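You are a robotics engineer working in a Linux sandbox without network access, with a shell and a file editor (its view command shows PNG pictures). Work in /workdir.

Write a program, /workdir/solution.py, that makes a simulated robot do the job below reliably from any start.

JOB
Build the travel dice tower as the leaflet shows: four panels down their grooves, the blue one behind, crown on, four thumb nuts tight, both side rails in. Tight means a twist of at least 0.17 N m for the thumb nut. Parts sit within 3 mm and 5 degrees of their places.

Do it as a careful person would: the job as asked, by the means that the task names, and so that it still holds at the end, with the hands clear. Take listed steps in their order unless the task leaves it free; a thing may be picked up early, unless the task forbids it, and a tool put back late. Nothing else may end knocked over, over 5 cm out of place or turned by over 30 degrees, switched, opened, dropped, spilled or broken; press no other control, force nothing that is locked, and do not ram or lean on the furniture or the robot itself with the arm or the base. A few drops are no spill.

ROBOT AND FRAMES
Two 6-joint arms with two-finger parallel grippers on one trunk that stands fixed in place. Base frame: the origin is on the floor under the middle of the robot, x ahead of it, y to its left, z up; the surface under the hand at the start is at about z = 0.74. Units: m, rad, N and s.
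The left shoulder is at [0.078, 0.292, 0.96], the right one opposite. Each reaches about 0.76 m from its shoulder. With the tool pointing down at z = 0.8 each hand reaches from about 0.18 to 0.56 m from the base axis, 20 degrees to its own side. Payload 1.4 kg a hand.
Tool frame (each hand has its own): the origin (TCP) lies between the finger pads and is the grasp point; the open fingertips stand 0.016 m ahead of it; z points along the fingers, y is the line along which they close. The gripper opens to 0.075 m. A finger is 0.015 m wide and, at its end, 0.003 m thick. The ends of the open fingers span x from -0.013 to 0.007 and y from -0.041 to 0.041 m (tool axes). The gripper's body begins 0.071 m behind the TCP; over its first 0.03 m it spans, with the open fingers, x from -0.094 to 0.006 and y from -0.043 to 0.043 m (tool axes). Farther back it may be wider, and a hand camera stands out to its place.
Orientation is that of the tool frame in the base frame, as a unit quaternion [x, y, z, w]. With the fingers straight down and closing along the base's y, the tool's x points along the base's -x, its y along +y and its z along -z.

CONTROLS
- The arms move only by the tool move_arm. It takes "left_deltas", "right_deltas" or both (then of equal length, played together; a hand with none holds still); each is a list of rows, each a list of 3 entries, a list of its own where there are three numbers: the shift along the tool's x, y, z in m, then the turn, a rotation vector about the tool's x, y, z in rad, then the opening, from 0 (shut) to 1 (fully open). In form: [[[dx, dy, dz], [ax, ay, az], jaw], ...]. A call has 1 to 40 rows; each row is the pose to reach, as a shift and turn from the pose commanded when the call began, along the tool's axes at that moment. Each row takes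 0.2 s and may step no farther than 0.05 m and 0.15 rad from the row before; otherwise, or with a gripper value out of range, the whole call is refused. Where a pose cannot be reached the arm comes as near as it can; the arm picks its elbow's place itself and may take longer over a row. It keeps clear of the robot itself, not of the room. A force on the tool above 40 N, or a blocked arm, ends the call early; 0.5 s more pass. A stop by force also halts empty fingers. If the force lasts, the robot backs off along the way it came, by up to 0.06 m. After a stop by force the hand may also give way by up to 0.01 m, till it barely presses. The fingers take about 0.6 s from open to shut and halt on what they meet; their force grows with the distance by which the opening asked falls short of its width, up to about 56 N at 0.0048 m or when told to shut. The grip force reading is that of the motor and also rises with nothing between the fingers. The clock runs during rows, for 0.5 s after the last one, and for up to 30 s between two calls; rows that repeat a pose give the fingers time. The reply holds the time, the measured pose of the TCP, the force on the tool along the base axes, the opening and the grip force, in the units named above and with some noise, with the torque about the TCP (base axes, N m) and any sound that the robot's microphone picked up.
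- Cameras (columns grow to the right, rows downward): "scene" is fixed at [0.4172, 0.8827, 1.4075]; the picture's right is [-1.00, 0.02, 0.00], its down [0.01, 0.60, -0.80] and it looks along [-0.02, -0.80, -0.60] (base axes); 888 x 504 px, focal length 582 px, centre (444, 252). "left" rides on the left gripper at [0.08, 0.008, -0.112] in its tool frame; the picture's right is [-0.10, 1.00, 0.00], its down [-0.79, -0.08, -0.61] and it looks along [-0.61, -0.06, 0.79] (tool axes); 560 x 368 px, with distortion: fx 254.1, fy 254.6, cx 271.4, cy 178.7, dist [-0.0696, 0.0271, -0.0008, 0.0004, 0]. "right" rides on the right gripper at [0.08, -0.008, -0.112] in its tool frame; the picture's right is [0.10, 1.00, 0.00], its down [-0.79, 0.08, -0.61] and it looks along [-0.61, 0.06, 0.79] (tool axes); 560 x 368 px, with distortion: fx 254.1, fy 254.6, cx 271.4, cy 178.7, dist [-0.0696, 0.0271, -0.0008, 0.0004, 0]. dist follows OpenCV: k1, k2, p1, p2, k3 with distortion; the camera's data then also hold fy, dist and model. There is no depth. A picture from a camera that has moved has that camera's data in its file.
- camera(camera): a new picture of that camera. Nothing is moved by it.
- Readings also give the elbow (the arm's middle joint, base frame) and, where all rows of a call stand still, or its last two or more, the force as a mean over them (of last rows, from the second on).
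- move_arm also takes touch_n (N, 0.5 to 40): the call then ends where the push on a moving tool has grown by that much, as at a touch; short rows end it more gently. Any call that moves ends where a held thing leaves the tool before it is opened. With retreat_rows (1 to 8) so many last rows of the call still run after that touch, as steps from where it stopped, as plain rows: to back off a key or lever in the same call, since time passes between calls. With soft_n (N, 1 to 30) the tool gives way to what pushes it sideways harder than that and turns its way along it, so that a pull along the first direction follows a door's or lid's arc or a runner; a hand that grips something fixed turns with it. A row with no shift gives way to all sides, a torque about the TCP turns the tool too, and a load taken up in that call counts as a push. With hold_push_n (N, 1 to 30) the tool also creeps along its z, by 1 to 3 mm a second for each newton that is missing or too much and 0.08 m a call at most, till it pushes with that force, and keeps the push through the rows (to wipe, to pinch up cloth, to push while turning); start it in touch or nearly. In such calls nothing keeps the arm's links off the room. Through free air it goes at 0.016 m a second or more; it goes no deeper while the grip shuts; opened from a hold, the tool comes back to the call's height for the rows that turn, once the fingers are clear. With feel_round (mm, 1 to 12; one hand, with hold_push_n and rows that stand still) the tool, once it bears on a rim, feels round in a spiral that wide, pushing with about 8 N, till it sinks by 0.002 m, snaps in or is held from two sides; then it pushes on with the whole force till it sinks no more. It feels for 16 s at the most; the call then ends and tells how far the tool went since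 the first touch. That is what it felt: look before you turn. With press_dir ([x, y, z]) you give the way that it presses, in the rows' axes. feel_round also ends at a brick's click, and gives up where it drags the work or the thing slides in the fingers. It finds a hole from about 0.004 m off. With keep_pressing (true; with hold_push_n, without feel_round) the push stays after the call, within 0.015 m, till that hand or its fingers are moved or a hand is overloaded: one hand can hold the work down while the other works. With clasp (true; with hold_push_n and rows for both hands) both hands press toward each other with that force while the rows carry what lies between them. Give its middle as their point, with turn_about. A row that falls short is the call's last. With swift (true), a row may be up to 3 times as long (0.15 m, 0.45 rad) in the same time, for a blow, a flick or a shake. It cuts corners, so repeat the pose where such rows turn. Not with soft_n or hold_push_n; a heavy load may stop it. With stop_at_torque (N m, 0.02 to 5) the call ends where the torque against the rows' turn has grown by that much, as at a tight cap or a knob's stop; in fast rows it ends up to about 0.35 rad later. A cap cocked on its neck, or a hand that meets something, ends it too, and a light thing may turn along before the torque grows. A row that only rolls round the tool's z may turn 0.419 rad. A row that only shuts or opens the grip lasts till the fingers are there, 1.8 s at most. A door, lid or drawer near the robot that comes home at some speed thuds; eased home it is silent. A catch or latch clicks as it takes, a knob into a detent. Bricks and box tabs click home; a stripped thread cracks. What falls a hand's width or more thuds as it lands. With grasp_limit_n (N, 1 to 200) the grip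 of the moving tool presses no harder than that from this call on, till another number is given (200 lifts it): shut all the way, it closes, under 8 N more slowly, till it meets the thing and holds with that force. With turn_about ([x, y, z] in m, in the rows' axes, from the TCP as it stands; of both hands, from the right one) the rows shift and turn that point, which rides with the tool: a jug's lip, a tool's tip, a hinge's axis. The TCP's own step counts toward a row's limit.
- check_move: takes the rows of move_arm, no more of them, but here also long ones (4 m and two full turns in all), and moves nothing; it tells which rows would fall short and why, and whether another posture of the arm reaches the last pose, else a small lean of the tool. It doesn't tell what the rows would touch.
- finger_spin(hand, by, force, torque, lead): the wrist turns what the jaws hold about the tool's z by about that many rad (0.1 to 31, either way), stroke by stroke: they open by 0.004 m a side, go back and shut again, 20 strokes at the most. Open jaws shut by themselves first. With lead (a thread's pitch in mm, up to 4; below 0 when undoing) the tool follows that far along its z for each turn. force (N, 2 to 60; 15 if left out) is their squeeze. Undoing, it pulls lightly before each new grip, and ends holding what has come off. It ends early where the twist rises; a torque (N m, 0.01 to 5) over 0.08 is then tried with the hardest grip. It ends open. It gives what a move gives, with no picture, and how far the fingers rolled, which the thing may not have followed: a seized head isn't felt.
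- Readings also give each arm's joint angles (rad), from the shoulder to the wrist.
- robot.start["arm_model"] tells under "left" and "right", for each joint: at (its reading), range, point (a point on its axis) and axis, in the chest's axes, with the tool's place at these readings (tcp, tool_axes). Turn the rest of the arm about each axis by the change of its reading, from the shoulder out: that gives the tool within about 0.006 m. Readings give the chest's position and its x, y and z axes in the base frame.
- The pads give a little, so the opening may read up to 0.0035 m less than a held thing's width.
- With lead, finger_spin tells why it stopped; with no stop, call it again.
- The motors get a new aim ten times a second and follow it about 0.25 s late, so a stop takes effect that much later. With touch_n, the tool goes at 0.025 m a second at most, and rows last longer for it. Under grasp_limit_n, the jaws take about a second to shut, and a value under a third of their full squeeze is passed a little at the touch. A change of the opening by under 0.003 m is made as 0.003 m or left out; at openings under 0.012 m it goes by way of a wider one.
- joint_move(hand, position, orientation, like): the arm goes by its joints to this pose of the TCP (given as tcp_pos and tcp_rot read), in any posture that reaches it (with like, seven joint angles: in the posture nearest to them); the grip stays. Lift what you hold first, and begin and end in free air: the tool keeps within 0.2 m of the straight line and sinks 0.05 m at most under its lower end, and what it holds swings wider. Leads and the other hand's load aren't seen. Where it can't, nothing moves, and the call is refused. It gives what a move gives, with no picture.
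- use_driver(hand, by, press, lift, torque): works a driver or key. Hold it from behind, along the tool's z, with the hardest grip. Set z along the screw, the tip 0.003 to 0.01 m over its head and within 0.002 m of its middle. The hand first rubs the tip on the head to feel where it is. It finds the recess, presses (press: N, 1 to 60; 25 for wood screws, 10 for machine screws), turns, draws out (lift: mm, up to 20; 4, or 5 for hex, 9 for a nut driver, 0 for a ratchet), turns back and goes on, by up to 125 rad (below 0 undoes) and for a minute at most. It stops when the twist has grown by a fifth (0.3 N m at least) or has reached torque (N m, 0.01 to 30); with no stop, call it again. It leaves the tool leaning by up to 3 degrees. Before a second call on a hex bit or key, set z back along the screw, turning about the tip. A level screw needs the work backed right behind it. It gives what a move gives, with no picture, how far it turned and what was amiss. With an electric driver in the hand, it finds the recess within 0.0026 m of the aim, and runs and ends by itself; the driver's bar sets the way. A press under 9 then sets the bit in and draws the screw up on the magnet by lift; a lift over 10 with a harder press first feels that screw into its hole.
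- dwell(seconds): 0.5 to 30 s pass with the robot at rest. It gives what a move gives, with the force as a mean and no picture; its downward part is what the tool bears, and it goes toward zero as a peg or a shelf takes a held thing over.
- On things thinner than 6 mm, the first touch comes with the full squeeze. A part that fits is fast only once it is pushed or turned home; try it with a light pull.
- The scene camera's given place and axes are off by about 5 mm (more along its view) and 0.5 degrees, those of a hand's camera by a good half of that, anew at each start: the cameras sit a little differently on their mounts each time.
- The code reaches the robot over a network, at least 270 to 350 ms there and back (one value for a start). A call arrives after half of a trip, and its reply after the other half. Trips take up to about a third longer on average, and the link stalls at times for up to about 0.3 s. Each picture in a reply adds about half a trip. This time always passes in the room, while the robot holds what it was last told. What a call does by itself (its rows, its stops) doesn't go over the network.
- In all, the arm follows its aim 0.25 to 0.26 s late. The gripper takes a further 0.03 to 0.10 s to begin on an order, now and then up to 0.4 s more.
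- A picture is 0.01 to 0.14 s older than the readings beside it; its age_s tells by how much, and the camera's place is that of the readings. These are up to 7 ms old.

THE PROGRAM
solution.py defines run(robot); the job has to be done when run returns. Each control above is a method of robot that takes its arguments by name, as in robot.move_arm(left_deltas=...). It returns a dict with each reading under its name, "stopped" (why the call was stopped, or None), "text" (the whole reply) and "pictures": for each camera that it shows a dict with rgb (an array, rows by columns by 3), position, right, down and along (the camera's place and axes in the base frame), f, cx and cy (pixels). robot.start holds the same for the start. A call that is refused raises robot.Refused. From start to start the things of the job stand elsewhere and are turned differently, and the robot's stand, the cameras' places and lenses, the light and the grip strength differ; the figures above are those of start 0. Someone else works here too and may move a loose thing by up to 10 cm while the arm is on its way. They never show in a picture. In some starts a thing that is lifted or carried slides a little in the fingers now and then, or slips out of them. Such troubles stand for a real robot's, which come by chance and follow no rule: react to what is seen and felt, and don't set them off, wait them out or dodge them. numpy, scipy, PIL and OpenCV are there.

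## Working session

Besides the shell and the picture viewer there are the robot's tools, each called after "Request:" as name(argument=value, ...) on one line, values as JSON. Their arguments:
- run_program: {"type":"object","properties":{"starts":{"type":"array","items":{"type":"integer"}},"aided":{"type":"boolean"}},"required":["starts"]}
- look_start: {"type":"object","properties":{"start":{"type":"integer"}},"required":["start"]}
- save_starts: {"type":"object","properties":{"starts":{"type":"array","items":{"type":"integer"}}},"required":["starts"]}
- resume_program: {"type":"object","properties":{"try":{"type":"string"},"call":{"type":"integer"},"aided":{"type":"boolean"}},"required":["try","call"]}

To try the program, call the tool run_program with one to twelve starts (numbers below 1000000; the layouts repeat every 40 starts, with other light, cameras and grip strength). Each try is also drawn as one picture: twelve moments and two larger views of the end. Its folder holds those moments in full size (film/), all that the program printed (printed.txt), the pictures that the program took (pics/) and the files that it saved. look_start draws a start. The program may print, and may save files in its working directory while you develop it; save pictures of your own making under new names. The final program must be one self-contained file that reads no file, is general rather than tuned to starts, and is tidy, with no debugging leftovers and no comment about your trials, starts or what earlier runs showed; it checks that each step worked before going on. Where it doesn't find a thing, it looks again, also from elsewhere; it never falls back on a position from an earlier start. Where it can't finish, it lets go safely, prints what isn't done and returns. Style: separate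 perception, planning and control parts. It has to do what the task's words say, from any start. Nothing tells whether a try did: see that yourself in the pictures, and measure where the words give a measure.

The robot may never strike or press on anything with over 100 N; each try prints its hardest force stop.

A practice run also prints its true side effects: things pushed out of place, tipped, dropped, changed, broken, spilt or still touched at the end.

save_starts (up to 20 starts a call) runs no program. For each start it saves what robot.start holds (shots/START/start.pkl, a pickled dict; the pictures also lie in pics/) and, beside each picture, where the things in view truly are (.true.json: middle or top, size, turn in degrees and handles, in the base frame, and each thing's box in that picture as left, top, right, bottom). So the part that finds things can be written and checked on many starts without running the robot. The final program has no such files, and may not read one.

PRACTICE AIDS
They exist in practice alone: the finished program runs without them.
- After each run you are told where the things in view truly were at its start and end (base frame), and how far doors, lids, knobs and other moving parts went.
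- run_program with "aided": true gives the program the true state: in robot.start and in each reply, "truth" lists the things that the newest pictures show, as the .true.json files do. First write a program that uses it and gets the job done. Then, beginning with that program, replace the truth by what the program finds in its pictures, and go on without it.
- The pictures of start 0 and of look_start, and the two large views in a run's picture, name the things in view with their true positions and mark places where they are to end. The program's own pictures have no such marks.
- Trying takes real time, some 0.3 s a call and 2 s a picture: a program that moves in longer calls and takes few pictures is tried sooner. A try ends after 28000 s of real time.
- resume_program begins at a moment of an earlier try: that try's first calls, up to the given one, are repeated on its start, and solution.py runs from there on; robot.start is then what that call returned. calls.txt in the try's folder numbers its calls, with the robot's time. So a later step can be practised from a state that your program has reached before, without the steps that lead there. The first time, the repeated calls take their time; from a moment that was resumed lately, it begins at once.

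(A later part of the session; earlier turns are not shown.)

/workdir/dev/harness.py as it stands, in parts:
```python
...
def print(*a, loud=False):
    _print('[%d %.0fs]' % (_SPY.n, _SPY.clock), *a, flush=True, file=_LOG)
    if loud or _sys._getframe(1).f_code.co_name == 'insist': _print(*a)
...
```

```bash
cd /workdir; python - <<'E'
import ast,re,collections
s=open('solution.py').read(); t=ast.parse(s)
names=collections.Counter(re.findall(r'[A-Za-z_]\w*',s))
defs=[n.name for n in ast.walk(t) if isinstance(n,(ast.FunctionDef,ast.ClassDef))]
for n in t.body:
    if isinstance(n,ast.Assign):
        defs+=[x.id for tg in n.targets for x in ast.walk(tg) if isinstance(x,ast.Name)]
print([d for d in defs if names[d]<2])
for f in ast.walk(t):
    if isinstance(f,ast.FunctionDef):
        st={x.id for x in ast.walk(f) if isinstance(x,ast.Name) and isinstance(x.ctx,ast.Store)}|{a.arg for a in f.args.args}
        ld={x.id for x in ast.walk(f) if isinstance(x,ast.Name) and isinstance(x.ctx,ast.Load)}
        if st-ld-{'_','self'}: print(f.name,st-ld-{'_','self'})
E
awk 'length>125 {print FILENAME":"FNR": "$0}' src/*.py; grep -n "but=\|but)" src/70_control.py src/80_job.py | head
```

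```text
['run', 'insert_panel', 'insert_crown', 'insert_rail']
learn_cameras {'attempt'}
src/30_shapes.py:121: POSTURES = np.array([np.eye(4), mm_pose(-5.9, 0, 4.6) @ turn('y', 0.715), mm_pose(-9, 0, NUT_RADIUS) @ turn('y', math.pi / 2),
src/30_shapes.py:167:                         ((3, 10), (-10, -5), POST_TOP), ((-10, -3), (-10, -3), POST_TOP)] + [((-3, 3), (-10, -5), 50)] * (u > 0):
src/30_shapes.py:233:                  rings=[(0, 0, NUT_HEIGHT, NUT_RADIUS), (0, 0, NUT_HEIGHT, 3.1), (0, 0, 3.2, NUT_RADIUS), (0, 0, 0, 7), (0, 0, 0, 3.1)],
src/30_shapes.py:256:         for x, out, z in [((-14, 7), 6, (0, 17)), ((-26, 7), 10, (-16, 0)), ((-42, 9), 18, (-38, -16)), ((-60, 11), 30, (-68, -38))]:
src/40_vision.py:95:             self.cache[blur] = np.stack([cv2.GaussianBlur(e, (0, 0), blur) - cv2.blur(cv2.blur(e, (wide, wide)), (wide, wide))
src/40_vision.py:106:             profile = profile + cv2.remap(self.tone, X[..., 0], X[..., 1], cv2.INTER_CUBIC, borderMode=cv2.BORDER_REPLICATE) / 3
src/50_world.py:220:         return self.fitter(view, name).best(C, cov, allowed=lambda seen: not edge_on or self.surprise(view.hand, name, seen) < 40)
src/50_world.py:391:                  for seen in self.scan(unexplained, name, centre, 0.14, keep=1 + (name not in PANEL_RAMP), lean=lean, propped=True)]
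src/60_planning.py:231:         x, deeper, yaw, pitch = lattice(span(-28, 28, 9) * MM, [0] + [12 * MM, 24 * MM] * (name != 'red'), halves, np.arange(-0.9, 1.25, 0.1)).T
src/60_planning.py:563:         room = np.minimum(frame_room(world, frames), apply(frames, FRAME_RIM)[..., 0].min(1) - max(world.table_edge - 0.02, 0.2))
src/70_control.py:47:             rows = [[d[:3].tolist(), d[3:].tolist(), float(np.clip(jaw / OPENING, 0, 1))] for d, (_, jaw) in zip(steps, part)]
src/80_job.py:451:             at = self.steer(hand, way, *np.column_stack([wide * np.cos(t), wide * np.sin(t), 2 - 0.55 * t, 0 * t, 0.008 * wide * np.sin(0.6 * t)]))
src/80_job.py:465:             at = self.steer(hand, way, *[(54 - k / 4, 0, -4 - 0.45 * k, max(0.08 - 0.009 * k, -0.01), 0.012 * swing * math.sin(k * math.pi / 3))
src/80_job.py:510:             arms.follow(hand, back, [wide] * (len(back) - 1) + [0], swift=True, grasp_limit_n=HARDEST_GRIP if down else LIGHT_GRIP)
src/70_control.py:93:    def travel(self, hand, q, but=(), jaw=None):
src/70_control.py:117:    def go(self, hand, q, but=(), jaw=None):
```

```bash
cd /workdir; ls; wc -l src/*.py; awk 'length>125 {print FILENAME": "FNR": "length}' src/*.py; cat src/80_job.py
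```

```text
bak
build.py
dev
mont.py
pics
runs
sh.py
shots
show.py
solution.py
src
start0
v
   129 src/10_geometry.py
   112 src/20_arm.py
   266 src/30_shapes.py
   237 src/40_vision.py
   426 src/50_world.py
   583 src/60_planning.py
   141 src/70_control.py
   749 src/80_job.py
  2643 total
src/30_shapes.py: 121: 126
src/30_shapes.py: 167: 129
src/30_shapes.py: 233: 136
src/30_shapes.py: 256: 133
src/40_vision.py: 95: 126
src/40_vision.py: 106: 128
src/50_world.py: 220: 130
src/50_world.py: 391: 132
src/60_planning.py: 231: 144
src/60_planning.py: 563: 129
src/70_control.py: 47: 126
src/80_job.py: 451: 147
src/80_job.py: 465: 144
src/80_job.py: 510: 131


# ======================================================================
# The job
# ======================================================================

JOLT = sd6(0.8, 0, 0, 0.4)
NUDGED = (sd6(3, 0.1, 0.05, 1.5),)
SHOVED = NUDGED + (sd6(12, 0.1, 0.05, 6),)
SLID = {'panel': (sd_in_pads(3, 3, give=False), sd_in_pads(8, 9, give=False)), 'nut': (sd_in_pads(3, 0.7),)}
SLID.update(dict.fromkeys(('frame', 'crown', 'rail'), (sd_in_pads(3, 3), sd_in_pads(8, 9))))
CANTED = np.array([2 * MM, 0, 1.5 * MM, 0.06, 0.04, 0])  # a rail may stick in its slot with one end up, or leaning
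LIGHT_GRIP = 18
TWIST_AIMS = (0.34, 0.32, 0.3, 0.28)  # N m as read, friction included; less if the fingers keep slipping


class Builder:
    """The steps of the job and the skills that they share."""

    def __init__(self, robot):
        self.world = World(robot.start)
        self.arms = Arms(robot, self.world)
        self.start_pictures = robot.start['pictures']

    # -- looking

    def look(self, hand, *names, wider=NUDGED):
        """Takes a picture and corrects the poses of these things; tells for each whether it was seen."""
        world = self.world
        view, seen = world.view(hand, self.arms.picture(hand)), []
        for name in names:
            by_crown = name == 'frame' and world.things['crown'].parent == 'frame' and world.recognise(view, 'crown', wider)
            if world.root(name):
                leeway = SLID[kind_of(name)] if name in PANELS or world.root(name) == hand else ()
            else:
                leeway = () if by_crown or name != 'frame' and world.base(name) == 'frame' else wider
            seen.append(world.recognise(view, name, leeway) or by_crown or False)
        return seen

    def face(self, hand, groups, distances, unlike=(), **wishes):
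        """Takes a hand to where its camera sees these groups of points."""
        for attempt in range(2):
            for q in choose_view(self.world, hand, groups, distances, unlike, **wishes):
                if np.array_equal(q, self.world.q[hand]) or self.arms.travel(hand, q, jaw=OPENING):
                    return self.world.camera(hand)[0][:3, 3]
            if attempt or self.holding(OTHER[hand]):
                raise Trouble(f'the {hand} hand finds no place to look from')
            self.arms.park(OTHER[hand])

    def holding(self, hand):
        return next((name for name in self.world.known() if self.world.things[name].parent == hand), None)

    def eye_at(self, point):
        """The free hand that is nearer to a point."""
        return max(SIDE, key=lambda hand: (not self.holding(hand), SIDE[hand] * point[1]))

    def eye_for(self, name):
        world = self.world
        return self.eye_at((world.pose(name) if name in world.known() else world.things[name].last_seen)[:3, 3])

    def inspect(self, hand, name, also=(), before=(), unlike=(), wider=NUDGED, tries=3):
        """Looks at a thing from one place after another, until it is seen."""
        eyes, size = list(unlike), self.world.things[name].shape.radius
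        for _ in range(tries):
            eyes.append(self.face(hand, [marks_of(self.world, name)], (0.17 + 0.6 * size, 0.22 + size), eyes))
            if self.look(hand, *before, name, *also, wider=wider)[len(before)]:
                return True
        return False

    def confirm(self, name, holder):
        """Whether a thing is seen where it is supposed to be, from each of two sides."""
        hand = self.eye_for(name)
        return (self.inspect(hand, name, before=[holder], wider=(), tries=2) and
                self.inspect(hand, name, before=[holder], unlike=[self.world.camera(hand)[0][:3, 3]], wider=(), tries=2))

    def find(self, hand, name, centre, reach):
        """Searches the table round a point for the frame, the stand or the tray."""
        world, eyes, thing = self.world, [], self.world.things[name]
        near_yaw, shape = None if thing.last_seen is None else yaw_of(thing.last_seen), None
        if name == 'stand':
            shape = stand_shape([panel for panel in world.on('stand') if panel != 'clear'])
        elif name == 'frame':
            shape = frame_shape(b for part in world.on('frame') if part != 'clear'
                                for b in world.things[part].shape.placed(world.things[part].T))
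        for attempt in range(7):
            spot = np.array(centre) + world.rng.uniform(-0.08, 0.08, 2) * (attempt > 0)
            eyes.append(self.face(hand, [disc(spot, 0.15, TABLE + 0.03)], (0.33, 0.45), eyes[-2:]))
            view = world.view(hand, self.arms.picture(hand))
            for seen in world.scan(view, name, centre, reach, shape, near_yaw=near_yaw if attempt < 4 else None)[:1]:
                if seen.merit() > 0.52:
                    world.adopt(hand, name, seen)
                    if self.inspect(hand, name, unlike=eyes[-1:], wider=SHOVED, tries=2):
                        return
                    world.forget(name, remember=False)
        raise Trouble(f'the {name} was not found')

    # -- the first look round

    def learn_cameras(self):
        for hand in SIDE:
            picture = self.start_pictures[hand]
            for attempt in range(4):
                if self.world.learn_mount(hand, picture):
                    break
                self.arms.slide(hand, shift(0, 0.03 * SIDE[hand], 0) @ self.world.pose(hand) @ turn('z', 0.2))
                picture = self.arms.picture(hand)
            self.world.view(hand, picture)

    def survey(self):
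        world = self.world
        if 'tray' not in world.known():
            self.find('right', 'tray', (0.44, -0.28), 0.2)
        if 'stand' not in world.known():
            self.find('left', 'stand', (0.41, 0.3), 0.2)
        self.arms.park('right')
        middle = (world.pose('stand')[:2, 3] + world.pose('tray')[:2, 3]) / 2
        if 'frame' not in world.known():
            self.find('left', 'frame', middle, 0.2)
        world.charted = True
        self.arms.park('left')
        if not self.inspect('right', 'frame', also=['tray', 'stand'], wider=SHOVED):
            world.forget('frame')
            raise Trouble('the frame is not where it was seen')
        self.find_fittings()
        self.arms.park('right')
        front = min(apply(world.pose(name), world.things[name].shape.corners)[:, 0].min() for name in ('stand', 'tray'))
        strip = lattice(front - span(0, 0.13, 5), middle[1] + span(-0.1, 0.1, 5), [TABLE + MM])
        eyes = []
        while len(eyes) < 3 and (not eyes or world.table_edge > max(front - 0.07, 0.22)):
            eyes.append(self.face('left', [strip], (0.26, 0.34), eyes))
            self.look('left', 'frame', 'stand', 'tray')
            world.find_table_edge(world.latest['left'], front, middle[1])

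    def find_fittings(self):
        """Searches the tray, and round where they were last, for the missing crown, nuts and rails."""
        world, eyes = self.world, []
        leads = {kind: [] for kind in (('crown',), NUTS, RAILS)}
        spots, unseen = places_to_search(world)
        near = np.linalg.norm(spots[:, None] - spots, axis=2) < 0.11
        for _ in range(18):
            if set(FITTINGS) <= set(world.known()):
                return
            unseen[world.solid(FITTINGS).distance(spots - (0, 0, 6 * MM)) < 0] = 0
            best = (near @ unseen + 0.01 * world.rng.random(len(spots))).argmax()
            hand, wanted = self.eye_at(spots[best]), near[best] & (unseen >= np.median(unseen[near[best]]))
            eyes.append(self.face(hand, [spots[wanted]], (0.22, 0.32), eyes[-2:]))
            self.look(hand, 'tray', 'frame')
            for kind, poses in leads.items():
                world.spot_fittings(world.latest[hand], kind, spots[best], 0.16, poses)
            unseen[world.in_sight(hand, spots) & (np.linalg.norm(spots - spots[best], axis=1) < 0.16)] *= 0.45
            unseen[wanted] *= 0.8
        raise Trouble('not found: ' + ', '.join(name for name in FITTINGS if name not in world.known()))

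    # -- taking and letting go

    def stand_off(self, hand, T, room=None):
        """Joint readings a little back from a tool pose; with `room`, where that has space for them."""
        poses = np.array([shift(0, 0, up) @ T @ shift(0, 0, -back) for up, back in
                          [(0.012, 0.045), (0.005, 0.04), (0.03, 0.02), (0.042, 0.0), (0.0, 0.03)]])
        q, slack = self.world.joints_for(hand, within_reach(hand, poses, self.world.joints_for))
        return q[np.minimum(np.minimum(slack, room.gaps(q) if room else 1), SPARE_REACH / 2).argmax()]

    def reach_for(self, hand, name, grip):
        """Looks at a thing from just above and goes down round it with open fingers."""
        world, arms = self.world, self.arms
        planned, holder = world.pose(name), world.things[name].parent
        arms.go(hand, self.stand_off(hand, planned @ grip, Room(world, hand, opening=OPENING, partner=False)), jaw=OPENING)
        seen = self.look(hand, *([holder] if holder else ['tray'] * (name in FITTINGS)), name)
        if not (seen[-1] or holder and seen[0]) or apart(planned, world.pose(name))[0] > 0.012:
            raise Trouble(f'the {name} is not where it was')
        T = world.pose(name) @ grip
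        arms.slide(hand, T @ shift(0, 0, -0.03), jaw=width_of(name, grip) + MARGIN[kind_of(name)])
        arms.sync(hand)
        arms.slide(hand, T @ shift(0, 0, -0.01), step=7 * MM)
        arms.settle(hand, T, within=1.2 * MM)

    def feels(self, hand, name):
        """Whether the fingers stand as far apart as this thing is wide."""
        return -3.5 * MM < self.world.opening[hand] - width_of(name, self.world.relative(hand, name)) < 2.5 * MM

    def take(self, hand, name, grip):
        world = self.world
        self.reach_for(hand, name, grip)
        self.arms.grip(hand, 0)
        if not self.feels(hand, name):
            self.let_go(hand)
            raise Trouble(f'the fingers missed the {name}')
        world.things[name].taken_from = world.things[name].parent, world.things[name].T
        world.put(name, hand, self.between_pads(world.relative(name, hand), grip), sd_in_pads(1.5, 1.2))

    def lift(self, hand, name):
        self.arms.slide(hand, shift(0, 0, 0.035) @ self.arms.target(hand), step=6 * MM)
        self.arms.sync(hand)
        self.look(hand, name)

    @staticmethod
    def between_pads(held, grip):
        """A thing's pose in the tool, squared up and centred as the pads make it."""
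        off = untwist(held @ grip)
        return twist(off * [1, 0, 1, 0, 1, 0]) @ inv(grip)

    def let_go(self, hand, by=RELEASE):
        """Opens the fingers a little and draws the hand back."""
        world, arms = self.world, self.arms
        arms.grip(hand, min(world.opening[hand] + by, OPENING))
        arms.slide(hand, world.chain(hand, self.stand_off(hand, arms.target(hand)))[6])

    # -- the frame

    def place_frame(self):
        """Carries the empty frame to where both hands reach it."""
        world = self.world
        goal = choose_frame_place(world)
        for _ in range(8):
            distance, angle = apart(world.pose('frame'), goal)
            if distance < 7 * MM and angle < 0.06:
                return
            way = frame_way(world, goal)
            hand, grip, count = choose_frame_grip(world, way)
            if hand is None:
                raise Trouble('the frame is out of reach')
            self.arms.park(OTHER[hand])
            self.take(hand, 'frame', grip)
            self.carry_frame(hand, way[:count])
            if not self.inspect(hand, 'frame', also=['stand', 'tray'], wider=SHOVED):
                raise Trouble('the frame is not where it was put')
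        raise Trouble('the frame does not get to its place')

    def carry_frame(self, hand, way):
        world, arms = self.world, self.arms
        grip, unloaded = inv(world.things['frame'].T), arms.lag[hand]
        raised = shift(0, 0, 9 * MM) @ arms.target(hand)
        for _ in range(4):
            arms.slide(hand, raised, step=4 * MM)
            arms.sync(hand)
        arms.follow(hand, shift(0, 0, 9 * MM) @ way @ grip)
        arms.sync(hand)
        arms.slide(hand, shift(0, 0, 5 * MM) @ way[-1] @ grip, step=3 * MM)
        arms.lag[hand] = unloaded
        arms.slide(hand, way[-1] @ grip, step=3 * MM)
        self.leave_frame(hand)
        self.let_go(hand)

    def leave_frame(self, hand):
        """Lowers the frame onto the table, unless it stands there already."""
        world, T = self.world, self.world.pose('frame')
        standing = flat(T[0, 3], T[1, 3], TABLE, yaw_of(T))
        if T[2, 3] > TABLE + 3 * MM and self.feels(hand, 'frame'):
            self.arms.slide(hand, standing @ inv(world.things['frame'].T), step=3 * MM)
        world.put('frame', None, standing, sd6(3, 0.2, 0.05, 1.5))

    # -- parts on their way to the frame

    def fetch(self, hand, name, seat):
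        """Takes and lifts a part, unless the hand has it already, and tells its way into its seat."""
        world, frame = self.world, self.world.pose('frame')[None]
        if self.holding(hand) != name:
            plan = rate_plans(world, hand, name, seat, frame)[1][0]
            if plan is None:
                raise Trouble(f'the {name} is out of reach')
            self.take(hand, name, plan[0])
            self.lift(hand, name)
        return rate_plans(world, hand, name, seat, frame, inv(world.relative(name, hand)))[1][0][1]

    def tool_for(self, hand, name, T):
        """The tool's pose that gives a held part this pose in the frame."""
        return self.world.pose('frame') @ T @ inv(self.world.relative(name, hand))

    def watch(self, hand, way):
        """Measures a held part against the frame with both cameras; tells how much doubt (m) is left."""
        world, name = self.world, way.name
        seen = np.array([self.look(eye, 'frame', name) for eye in (hand, OTHER[hand])], bool)
        doubt = max(world.doubt(name, 'frame', (s * way.half * MM, 0, 0)) for s in (-1, 1))
        return doubt if seen.any(0).all() else math.inf

    def take_aim(self, hand, way):
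        """Measures a held part once more, right over its seat."""
        if all(self.watch(hand, way) > 2 * MM for _ in range(2)):
            raise Trouble(f'the {way.name} is not seen well enough over its seat')
< truncated lines 318-491 >
... way, 0)
        return False

    def insert_rail(self, hand, way):
        """One end of the rail goes into the slot and, clear of its floor, along to its end; then the other sinks in."""
        self.arms.slide(hand, self.tool_for(hand, way.name, way.pose(46, 0, 7, 0.08)), step=5 * MM)
        self.arms.sync(hand)
        self.take_aim(hand, way)
        self.poise(hand, way, (46, 0, 3, 0.08))
        for swing in (1.5, 3, 4.5):
            self.steer(hand, way, *[(46, swing * math.sin(k * math.pi / 3), 2 - 0.65 * k, 0.08) for k in range(1, 13)])
            self.steer(hand, way, *[(reach, 0, -3.5, 0.08) for reach in span(47, 53 + swing / 2, 7)])
            at = self.steer(hand, way, *[(54 - k / 4, 0, -4 - 0.45 * k, max(0.08 - 0.009 * k, -0.01), 0.012 * swing * math.sin(k * math.pi / 3))
                                         for k in range(1, 13)], (48, 0, -10), (48, 0, -10))
            if max(at[2], at[2] + 96 * at[3]) < -3.2:
                return True
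            self.steer(hand, way, (48, 0, -4, 0.04), (46, 0, -1, 0.08))
        return False

    def set_down(self, hand, way):
        self.poise(hand, way, (0, 0, 3 - way.depth))
        return self.steer(hand, way, *[(0, 0, h - way.depth) for h in (1, -1, -3, -3)])[2] < 2 - way.depth

    def insert_nut(self, hand, way):
        """The nut is set on the stud's point, turned and pulled lightly, at spot after spot till it holds."""
        self.poise(hand, way, (0, 0, 5))
        for radius, count in [(0, 1), (0, 1), (1.8, 5), (3.4, 9)]:
            self.take_aim(hand, way)
            for angle in np.arange(count) * 4 * math.pi / count:
                x, y = radius * math.cos(angle), radius * math.sin(angle)
                self.poise(hand, way, (x, y, 3.5), 0.8 * MM)
                self.steer(hand, way, *[(x, y, height) for height in (2.5, 1.5, 0.5, -0.5, -1.5, -3)],
                           *[(x + 1.5 * math.cos(t), y + 1.5 * math.sin(t), -4) for t in range(7)])
                pressed = self.steer(hand, way, *[(x, y, -5, 0, yaw) for yaw in span(0, FIRST_TURN, 10)])[2]
                pulled = self.steer(hand, way, *[(x, y, height, 0, FIRST_TURN) for height in (0, 6, 6, 6)])[2]
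                if pulled < min(pressed + 5, 1.6):
                    self.steer(hand, way, *[(x, y, -3, 0, FIRST_TURN)] * 2)
                    return True
                self.steer(hand, way, *[(x, y, 14, 0, yaw) for yaw in np.r_[FIRST_TURN, span(FIRST_TURN, 0, 10)]])
        return False

    def screw_down(self, name):
        """Turns a nut down its thread, stroke by stroke with a light grip, and then tight."""
        world, arms = self.world, self.arms
        if world.things[name].parent != 'frame':
            self.fit_part(name)
        hand, G = choose_stroke(world, name)
        if hand is None:
            raise Trouble(f'the {name} is out of reach')
        arms.park(OTHER[hand])
        self.reach_for(hand, name, G[0])
        arms.lag[hand], wide, height, down = np.eye(4), WIDTH['nut'] + MARGIN['nut'], NUT_TRAVEL, False
        aims = itertools.chain(TWIST_AIMS, itertools.repeat(TWIST_AIMS[-1]))
        for _ in range(int(12 + 10 * NUT_TRAVEL / (STROKE_STEP * len(G)))):
            nut = world.pose(name)
            here = np.argmin([apart(world.pose(hand), T)[1] for T in nut @ G])
            back = nut @ G[np.r_[here:0:-3, 0, 0, 0]]
            arms.follow(hand, back, [wide] * (len(back) - 1) + [0], swift=True, grasp_limit_n=HARDEST_GRIP if down else LIGHT_GRIP)
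            if not self.feels(hand, name):
                raise Trouble(f'the fingers missed the {name}')
            if down:
                resists = self.tighten(hand, nut, G[0], next(aims))
            else:
                arms.follow(hand, nut @ G[np.r_[2:len(G):2, -1]], swift=True, stop_at_torque=0.1)
                resists = bool(arms.reply['stopped'])
            arms.grip(hand, wide)
            world.loosen(name, sd6(0, 0.6, 0, 0))
            world.loosen('frame', JOLT / 3)
            if not any(self.look(hand, 'frame', name)):
                raise Trouble('the frame is not where it was')
            before, height = height, self.over_seat(name)
            if down and resists and height < 1.5:
                return self.let_go(hand)
            down = not down and (resists and height < 1.5 or max(before, height) < 0.2)
        raise Trouble(f'the {name} does not get tight')

    def tighten(self, hand, nut, grip, aim):
        """Turns by small steps till the twist is there, and presses the tower down so that it doesn't turn along."""
        arms, pressed, twists = self.arms, shift(0, 0, -12 * MM) @ nut, [0.0]
        arms.follow(hand, through([nut @ grip, pressed @ grip], 4 * MM, 1))
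        for angle in np.arange(0.05, 0.85, 0.05):
            arms.follow(hand, [pressed @ turn('z', -angle) @ grip] * 2)
            twists.append(arms.reply[hand + '_ft_torque'][2])
            if np.mean(twists[-2:]) > aim:
                break
        arms.follow(hand, through([pressed @ turn('z', -angle) @ grip, nut @ turn('z', 0.05 - angle) @ grip], 4 * MM, 1))
        return np.mean(twists[-2:]) > aim

    # -- when something has gone wrong

    def free_hand(self, hand):
        """Notes a part that has left the fingers; lets go of what isn't carried, and lifts the hand."""
        world, name = self.world, self.holding(hand)
        if name == 'frame':
            self.leave_frame(hand)
        elif name and self.feels(hand, name):
            return
        elif name:
            world.forget(name)
        if world.opening[hand] < OPENING - 5 * MM:
            self.let_go(hand)
        self.arms.rise(hand)

    def relocate(self, name):
        """Looks at the frame, the stand or the tray, and searches for it if it has gone; tells how far it moved."""
        world, hand = self.world, self.eye_for(name)
        if name in world.known():
            before = world.pose(name)
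            if self.inspect(hand, name, wider=SHOVED, tries=2):
                return apart(before, world.pose(name))[0]
            world.forget(name)
        self.find(hand, name, world.things[name].last_seen[:2, 3], 0.14)
        return apart(world.things[name].last_seen, world.pose(name))[0]

    def seek(self, name):
        """Looks for a part that has gone: in its seat if it was there, where it was taken from, then round about."""
        world, thing = self.world, self.world.things[name]
        world.forget(name)
        places = [thing.taken_from] if thing.taken_from else []
        if places and np.linalg.norm((inv(world.pose('frame') @ SEAT[name]) @ thing.last_seen)[:2, 3]) < 0.025:
            places.insert(0, ('frame', SEAT[name] @ shift(0, 0, 3 * MM)))
        for holder, T in places:
            world.put(name, holder, T, sd6(1, 3, 0.5, 1))
            if self.confirm(name, holder or 'tray') and (holder != 'frame' or self.over_seat(name) > -2.5):
                return
            world.forget(name, remember=False)
        if name in PANELS or name in RAILS and thing.taken_from:
            return self.find_fallen(name)
        try:
            self.find_fittings()
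        except Trouble:
            if name in NUTS:
                raise
            self.find_fallen(name)

    def find_fallen(self, name):
        """Searches round where it was last for a panel, a rail or the crown that may lie or lean in any way."""
        world, eyes = self.world, []
        for attempt in range(8):
            spot = world.things[name].last_seen[:2, 3] + world.rng.uniform(-0.15, 0.15, 2) * min(attempt / 2, 1)
            hand = self.eye_at(spot)
            eyes.append(self.face(hand, [disc(spot, 0.14, TABLE + 0.03)], (0.3, 0.42), eyes[-2:]))
            self.look(hand, *BASES)
            if world.spot_fallen(world.latest[hand], name, spot) and self.confirm(name, 'frame'):
                return
            world.forget(name, remember=False)
        raise Trouble(f'the {name} was not found')

    def set_aside(self, hand, name, T):
        """Sets a held part down in the open, with the tool at the pose T."""
        world, arms = self.world, self.arms
        arms.go(hand, world.joints_for(hand, shift(0, 0, 0.03) @ T)[0])
        arms.settle(hand, T, within=1.5 * MM)
        world.things[name].taken_from = None, world.pose(name)
        world.put(name, None, world.pose(name), sd6(3, 3, 2, 1))
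        self.let_go(hand)

    def take_up_fallen(self, name):
        """Takes up a fallen panel or rail; while the grip won't do for the tower, it is set down more handily."""
        world = self.world
        for _ in range(4):
            hand, grip, slant, T = choose_rescue(world, name)
            if hand is None:
                break
            try:
                self.take(hand, name, grip @ slant)
            except Trouble:
                break
            grip = head_first(world, name, grip)
            world.put(name, hand, inv(grip), sd_in_pads(3, 3))
            self.lift(hand, name)
            if T is None:
                return
            self.set_aside(hand, name, T @ inv(grip) @ inv(world.relative(name, hand)))
            if not self.confirm(name, store_of(name)):
                raise Trouble(f'the {name} is not where it was put')
        world.forget(name)
        raise Trouble(f'the fallen {name} cannot be taken up')

    def study_nut(self, name):
        """Looks closely at a loose nut from several sides, and notes which way up it lies."""
        world, hand, eyes, views = self.world, self.eye_for(name), [], []
        middle, weight, rival = apply(world.pose(name), world.things[name].shape.middle), 0, 0
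        while len(views) < 3 or len(views) < 6 and rival > 0.82 * weight:
            eyes.append(self.face(hand, [marks_of(world, name)], (0.14, 0.2), eyes[-3:], steep=0.1))
            self.look(hand, 'tray', 'frame')
            views.append(world.rests_seen(world.latest[hand], name, middle))
            T, weight, rival = weigh_rests(views)
        if weight < 3 * len(views):
            world.forget(name)
            raise Trouble(f'the {name} is not where it was')
        world.put(name, None, T, sd6(3, 0.3, 0.1, 10))
        world.recognise(world.latest[hand], name)

    def stand_up(self, name):
        """Rights a fallen nut: the hand takes it leaning one way and sets it down leaning the other."""
        world, tumbles = self.world, 0
        while posture_of(world.pose(name)):
            hand, grip, T = choose_tumble(world, name)
            tumbles += 1
            if hand is None or tumbles > 5:
                raise Trouble(f'the fallen {name} cannot be stood up')
            self.take(hand, name, grip)
            self.lift(hand, name)
            self.set_aside(hand, name, T)
            self.study_nut(name)

    def put_back(self, hand):
        """Sets a held part down where it was taken from."""
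        world, arms, name = self.world, self.arms, self.holding(hand)
        holder, T = world.things[name].taken_from
        clear = 22 * MM if holder == 'stand' else 3 * MM

        def tool(up, across=0.0):
            return shift(0, 0, up) @ world.pose(holder) @ T @ shift(0, across) @ inv(world.relative(name, hand))
        arms.go(hand, world.joints_for(hand, tool(0.035))[0])
        self.look(hand, holder or 'tray', name)
        for swing in (0.1, 0.2, 0.35):
            arms.settle(hand, tool(clear))
            arms.follow(hand, [tool(up, swing * up * math.sin(k)) for k, up in enumerate(np.arange(clear, -3 * MM, -MM))])
            if world.pose(hand)[2, 3] < tool(8 * MM)[2, 3]:
                break
        world.put(name, holder, T, sd6(1.5, 0.5, 0.5, 1))
        self.let_go(hand)

    def survey_again(self, subject):
        """Finds the frame anew, and the stand or the tray that a step takes its part from."""
        world, thing = self.world, self.world.things.get(subject)
        self.relocate('frame')
        for name in ('stand', 'tray'):
            needed = subject == 'frame' or thing and thing.parent not in ('frame', *SIDE) and store_of(subject) == name
            if (needed or name not in world.known()) and self.relocate(name) > 5 * MM and name == 'tray':
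                for fitting in set(FITTINGS) & set(world.on(None)):
                    world.forget(fitting)

    def recover(self, subject, afresh):
        """Frees the hands and finds again what a step needs; with `afresh`, a held part is put back first."""
        world = self.world
        for hand in SIDE:
            self.free_hand(hand)
        if world.table_edge is None:
            return
        try:
            world.charted = False
            self.survey_again(subject)
            world.charted = subject not in PANELS
            if subject in SEAT and world.root(subject) not in SIDE:
                if subject not in world.known() or not self.inspect(self.eye_for(subject), subject, tries=2):
                    self.seek(subject)
        finally:
            world.charted = True
        if afresh and world.root(subject) in SIDE:
            self.put_back(world.root(subject))
        self.find_fittings()
        if subject in NUTS and world.things[subject].parent in (None, 'crown'):
            self.study_nut(subject)

    # -- the leaflet

    def steps(self):
        """Each step's title, the thing that it handles, and its action."""
        def each(verb, action, names):
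            return [(f'{verb} the {name}', name, functools.partial(action, name)) for name in names]
        return [('learn the cameras', None, self.learn_cameras), ('find the kit', None, self.survey),
                ('set the frame', 'frame', self.place_frame), *each('fit', self.fit_part, PANELS + ('crown',) + NUTS),
                *each('tighten', self.screw_down, NUTS), *each('fit', self.fit_part, RAILS)]

    def clear_hands(self):
        """Puts back what the hands still hold and takes them away from the work."""
        for hand in SIDE:
            self.free_hand(hand)
            if self.holding(hand):
                self.put_back(hand)
        for hand in SIDE:
            self.arms.park(hand)

    def insist(self, title, subject, action):
        """Tries a step several times, each time a little differently; tells whether it worked."""
        for attempt in range(7):
            self.world.whim = 0.005 * attempt
            try:
                if attempt:
                    self.recover(subject, afresh=attempt in (3, 5))
                action()
                return True
            except (Trouble, np.linalg.LinAlgError) as trouble:
                print(f'{title}: {trouble}')
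        return False


def run(robot):
    builder = Builder(robot)
    left_over = list(itertools.dropwhile(lambda step: builder.insist(*step), builder.steps()))
    titles = [title for title, _, _ in left_over]
    if not builder.insist('clear the hands', None, builder.clear_hands):
        titles.append('clear the hands')
    print('Not done: ' + ', '.join(titles) if titles else 'The dice tower is built.')
```

```bash
cd /workdir; sed -n 316,494p src/80_job.py
```

```text
            done = down and (name in NUTS or self.has_entered(hand, way))
        finally:
            if not done and self.feels(hand, name):
                world.loosen(name, SLID[kind_of(name)][0])
                self.withdraw(hand, way)
        if not done:
            raise Trouble(f'the {name} did not go in')
        T = way.seat @ shift(0, 0, NUT_TRAVEL * MM * (insert == self.insert_nut))
        drop = max((world.relative(name, 'frame') - T)[2, 3] / MM, 0)
        world.put(name, holder, world.relative('frame', holder) @ T, sd6(0.5, 1.2 + 0.5 * drop, 0.3, 0.3))
        if name in RAILS:
            world.loosen(name, CANTED, about_foot=True)
        self.let_go(hand, RELEASE * (1 + (name in RAILS)))

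    def fit_part(self, name):
        """Takes a part to its seat with the hand that reaches best; a nut may change hands on the crown."""
        world, seat = self.world, SEAT[name]
        if world.things[name].parent != 'frame' or name in RAILS and self.has_stuck(name):
            if world.things[name].parent is None and (name in PANELS or name in RAILS and world.pose(name)[2, 2] < 0.97):
                self.take_up_fallen(name)
            hand = world.root(name)
            if not hand:
                if name in NUTS:
                    self.stand_up(name)
                hand, rating = choose_hand(world, name, seat)
                if name in NUTS and rating < 0.02 and world.pose(name)[2, 3] < TABLE + 0.1:
                    self.deliver(choose_hand(world, name, NUT_REST)[0], name, NUT_REST, self.set_down, 'crown')
                    hand = choose_hand(world, name, seat)[0]
            self.deliver(hand, name, seat, getattr(self, 'insert_' + kind_of(name)))
        self.check_seated(name)

    def withdraw(self, hand, way):
        height = way.values(self.world.relative(way.name, 'frame'))[2]
        self.arms.slide(hand, shift(0, 0, (12 - min(height, 0)) * MM) @ self.world.pose(hand), step=5 * MM)
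        self.arms.sync(hand)

    def has_stuck(self, name):
        """Looks at a part that has been let go, and tells whether it has stuck on its way down."""
        world, eyes = self.world, []
        seen = any([self.look(eye, 'frame', name, wider=())[1] for eye in ('right', 'left')])
        for bearable in (1, 1.3) if name in RAILS else (2,):
            if not seen or max(world.doubt(name, 'frame', end) for end in ends_of(name)) > bearable * MM:
                seen |= self.inspect(self.eye_for(name), name, before=['frame'], unlike=eyes, wider=())
                eyes.append(world.camera(self.eye_for(name))[0][:3, 3])
        if not seen or self.over_seat(name) < -2.5:
            world.forget(name)
            raise Trouble(f'the {name} is not seen in its place')
        leans = abs(world.relative(name, 'frame')[1, 2]) > 0.1
        return leans or self.over_seat(name) > {'panel': 4, 'crown': 2, 'rail': 3.2, 'nut': math.inf}[kind_of(name)]

    def over_seat(self, name):
        """How far (mm) a part is above its seat, at its higher end."""
        return (apply(self.world.relative(name, 'frame'), ends_of(name))[:, 2].max() - SEAT[name][2, 3]) / MM

    def check_seated(self, name):
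        """Sees that a part is in its seat; a panel or the crown is pressed home if it has stuck."""
        stuck = self.has_stuck(name)
        if stuck and name not in RAILS:
            try:
                self.press_home(name)
            except Trouble:
                if self.world.things[name].parent == 'frame':  # it wasn't there, so it may be down after all
                    self.note_home(name, self.world.things[name].T, 1.2)
                raise
            stuck = self.has_stuck(name)
        if stuck:
            raise Trouble(f'the {name} does not go home')
        if name in PANELS:
            self.note_home(name, self.world.things[name].T, 0.4)

    def note_home(self, name, T, doubt):
        """Takes a part that had the pose T in the frame to have sunk into its seat."""
        self.world.put(name, 'frame', shift(0, 0, (SEAT[name] - T)[2, 3]) @ T, sd6(0.5, doubt, 0.3, 0.3))

    def press_home(self, name):
        """Takes hold of a part that has stuck and works it down."""
        world = self.world
        hand = choose_hand(world, name, SEAT[name])[0]
        plan = rate_plans(world, hand, name, SEAT[name], world.pose('frame')[None])[1][0]
        if plan is None:
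            raise Trouble(f'the {name} is out of reach')
        self.take(hand, name, plan[0])
        T = world.things[name].taken_from[1]
        self.arms.follow(hand, [self.tool_for(hand, name, shift(0, 0, (SEAT[name][2, 3] - T[2, 3] - 8 * MM) * k / 16) @ T
                                              @ turn('y', 0.02 * math.sin(k * math.pi / 2))) for k in range(1, 17)])
        self.note_home(name, T, 1.2)
        self.let_go(hand)

    def lower_home(self, hand, way, reach):
        """Lets a part that has entered down into its seat, as far as the fingers have room."""
        short = shortfall(self.world, way, inv(self.world.relative(way.name, hand)))
        goal, height = (short or -5) - way.depth, way.values(self.world.relative(way.name, 'frame'))[2]
        while height > short + 3 - way.depth:
            at = self.steer(hand, way, *[(reach, 0, h) for h in np.arange(max(goal, height - 32), height, 5)[::-1]])
            if abs(at[0] - reach) > 10 or abs(at[1]) > 8:
                return False
            if at[2] > height - 2:
                return at[2] < short + (25 if way.name in PANELS else 5) - way.depth
            height = at[2]
        return True

    # -- the skills for each kind of part

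    def insert_panel(self, hand, way):
        """One corner of the foot is swept along a post till it slips into the groove; then the other sinks in."""
        self.arms.slide(hand, self.tool_for(hand, way.name, way.pose(*OVER_GROOVE)), step=5 * MM)
        self.arms.sync(hand)
        self.take_aim(hand, way)
        self.poise(hand, way, (31, -2, -4, 0.1, 0.16))
        at = self.steer(hand, way, *np.linspace((31, -2, -4, 0.1, 0.16), (38.5, -2, -4, 0.1, 0.16), 5))
        inside, last = min(at[0] + 2.4, 38.5), (38.5, -2, -4, 0.1, 0.16)
        for sweep in (5, -6, 8, -9):
            far, pressed = (41, sweep, -4, 0.1, 0.16), (43.5, 0, -4, 0.1, 0.08)
            at, last = self.steer(hand, way, *np.linspace(last, far, 9), *np.linspace(far, pressed, 7)), pressed
            if at[0] > inside:
                break
        self.steer(hand, way, *np.linspace(pressed, (43.5, 0, -4, 0.1, 0), 4),
                   *[(43.5 - k / 5, 0, -4 - k / 3, 0.1 - k / 150, 0.025 * math.sin(k * math.pi / 3)) for k in range(1, 13)],
                   *np.linspace((41, 0, -8, 0.02, 0), (40, 0, -16, 0, 0), 4))
        for swing in (0.04, 0.07, None):
            at = way.values(self.world.relative(way.name, 'frame'))
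            if at[2] + 79 * at[3] < -8:
                return abs(at[1]) < 3.5 and self.lower_home(hand, way, PANEL_HALF)
            if swing:
                self.steer(hand, way, *[(42, 0, -12 - k / 4, 0, swing * math.sin(k * math.pi / 4)) for k in range(1, 17)])
        return False

    def insert_crown(self, hand, way):
        """The crown circles a little as it sinks onto the studs' points."""
        self.poise(hand, way, (0, 0, 4))
        self.take_aim(hand, way)
        self.poise(hand, way, (0, 0, 3), 0.8 * MM)
        for radius in (1.5, 3, 4.5):
            t = np.arange(1, 19)
            wide = radius * np.minimum(1, np.minimum(t, 18 - t) / 4)
            at = self.steer(hand, way, *np.column_stack([wide * np.cos(t), wide * np.sin(t), 2 - 0.55 * t, 0 * t, 0.008 * wide * np.sin(0.6 * t)]))
            if at[2] < -4.5:
                return self.lower_home(hand, way, 0)
        return False

    def insert_rail(self, hand, way):
        """One end of the rail goes into the slot and, clear of its floor, along to its end; then the other sinks in."""
        self.arms.slide(hand, self.tool_for(hand, way.name, way.pose(46, 0, 7, 0.08)), step=5 * MM)
        self.arms.sync(hand)
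        self.take_aim(hand, way)
        self.poise(hand, way, (46, 0, 3, 0.08))
        for swing in (1.5, 3, 4.5):
            self.steer(hand, way, *[(46, swing * math.sin(k * math.pi / 3), 2 - 0.65 * k, 0.08) for k in range(1, 13)])
            self.steer(hand, way, *[(reach, 0, -3.5, 0.08) for reach in span(47, 53 + swing / 2, 7)])
            at = self.steer(hand, way, *[(54 - k / 4, 0, -4 - 0.45 * k, max(0.08 - 0.009 * k, -0.01), 0.012 * swing * math.sin(k * math.pi / 3))
                                         for k in range(1, 13)], (48, 0, -10), (48, 0, -10))
            if max(at[2], at[2] + 96 * at[3]) < -3.2:
                return True
            self.steer(hand, way, (48, 0, -4, 0.04), (46, 0, -1, 0.08))
        return False

    def set_down(self, hand, way):
        self.poise(hand, way, (0, 0, 3 - way.depth))
        return self.steer(hand, way, *[(0, 0, h - way.depth) for h in (1, -1, -3, -3)])[2] < 2 - way.depth

    def insert_nut(self, hand, way):
        """The nut is set on the stud's point, turned and pulled lightly, at spot after spot till it holds."""
        self.poise(hand, way, (0, 0, 5))
        for radius, count in [(0, 1), (0, 1), (1.8, 5), (3.4, 9)]:
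            self.take_aim(hand, way)
            for angle in np.arange(count) * 4 * math.pi / count:
                x, y = radius * math.cos(angle), radius * math.sin(angle)
                self.poise(hand, way, (x, y, 3.5), 0.8 * MM)
                self.steer(hand, way, *[(x, y, height) for height in (2.5, 1.5, 0.5, -0.5, -1.5, -3)],
                           *[(x + 1.5 * math.cos(t), y + 1.5 * math.sin(t), -4) for t in range(7)])
                pressed = self.steer(hand, way, *[(x, y, -5, 0, yaw) for yaw in span(0, FIRST_TURN, 10)])[2]
                pulled = self.steer(hand, way, *[(x, y, height, 0, FIRST_TURN) for height in (0, 6, 6, 6)])[2]
                if pulled < min(pressed + 5, 1.6):
                    self.steer(hand, way, *[(x, y, -3, 0, FIRST_TURN)] * 2)
                    return True
                self.steer(hand, way, *[(x, y, 14, 0, yaw) for yaw in np.r_[FIRST_TURN, span(FIRST_TURN, 0, 10)]])
        return False

    def screw_down(self, name):
```

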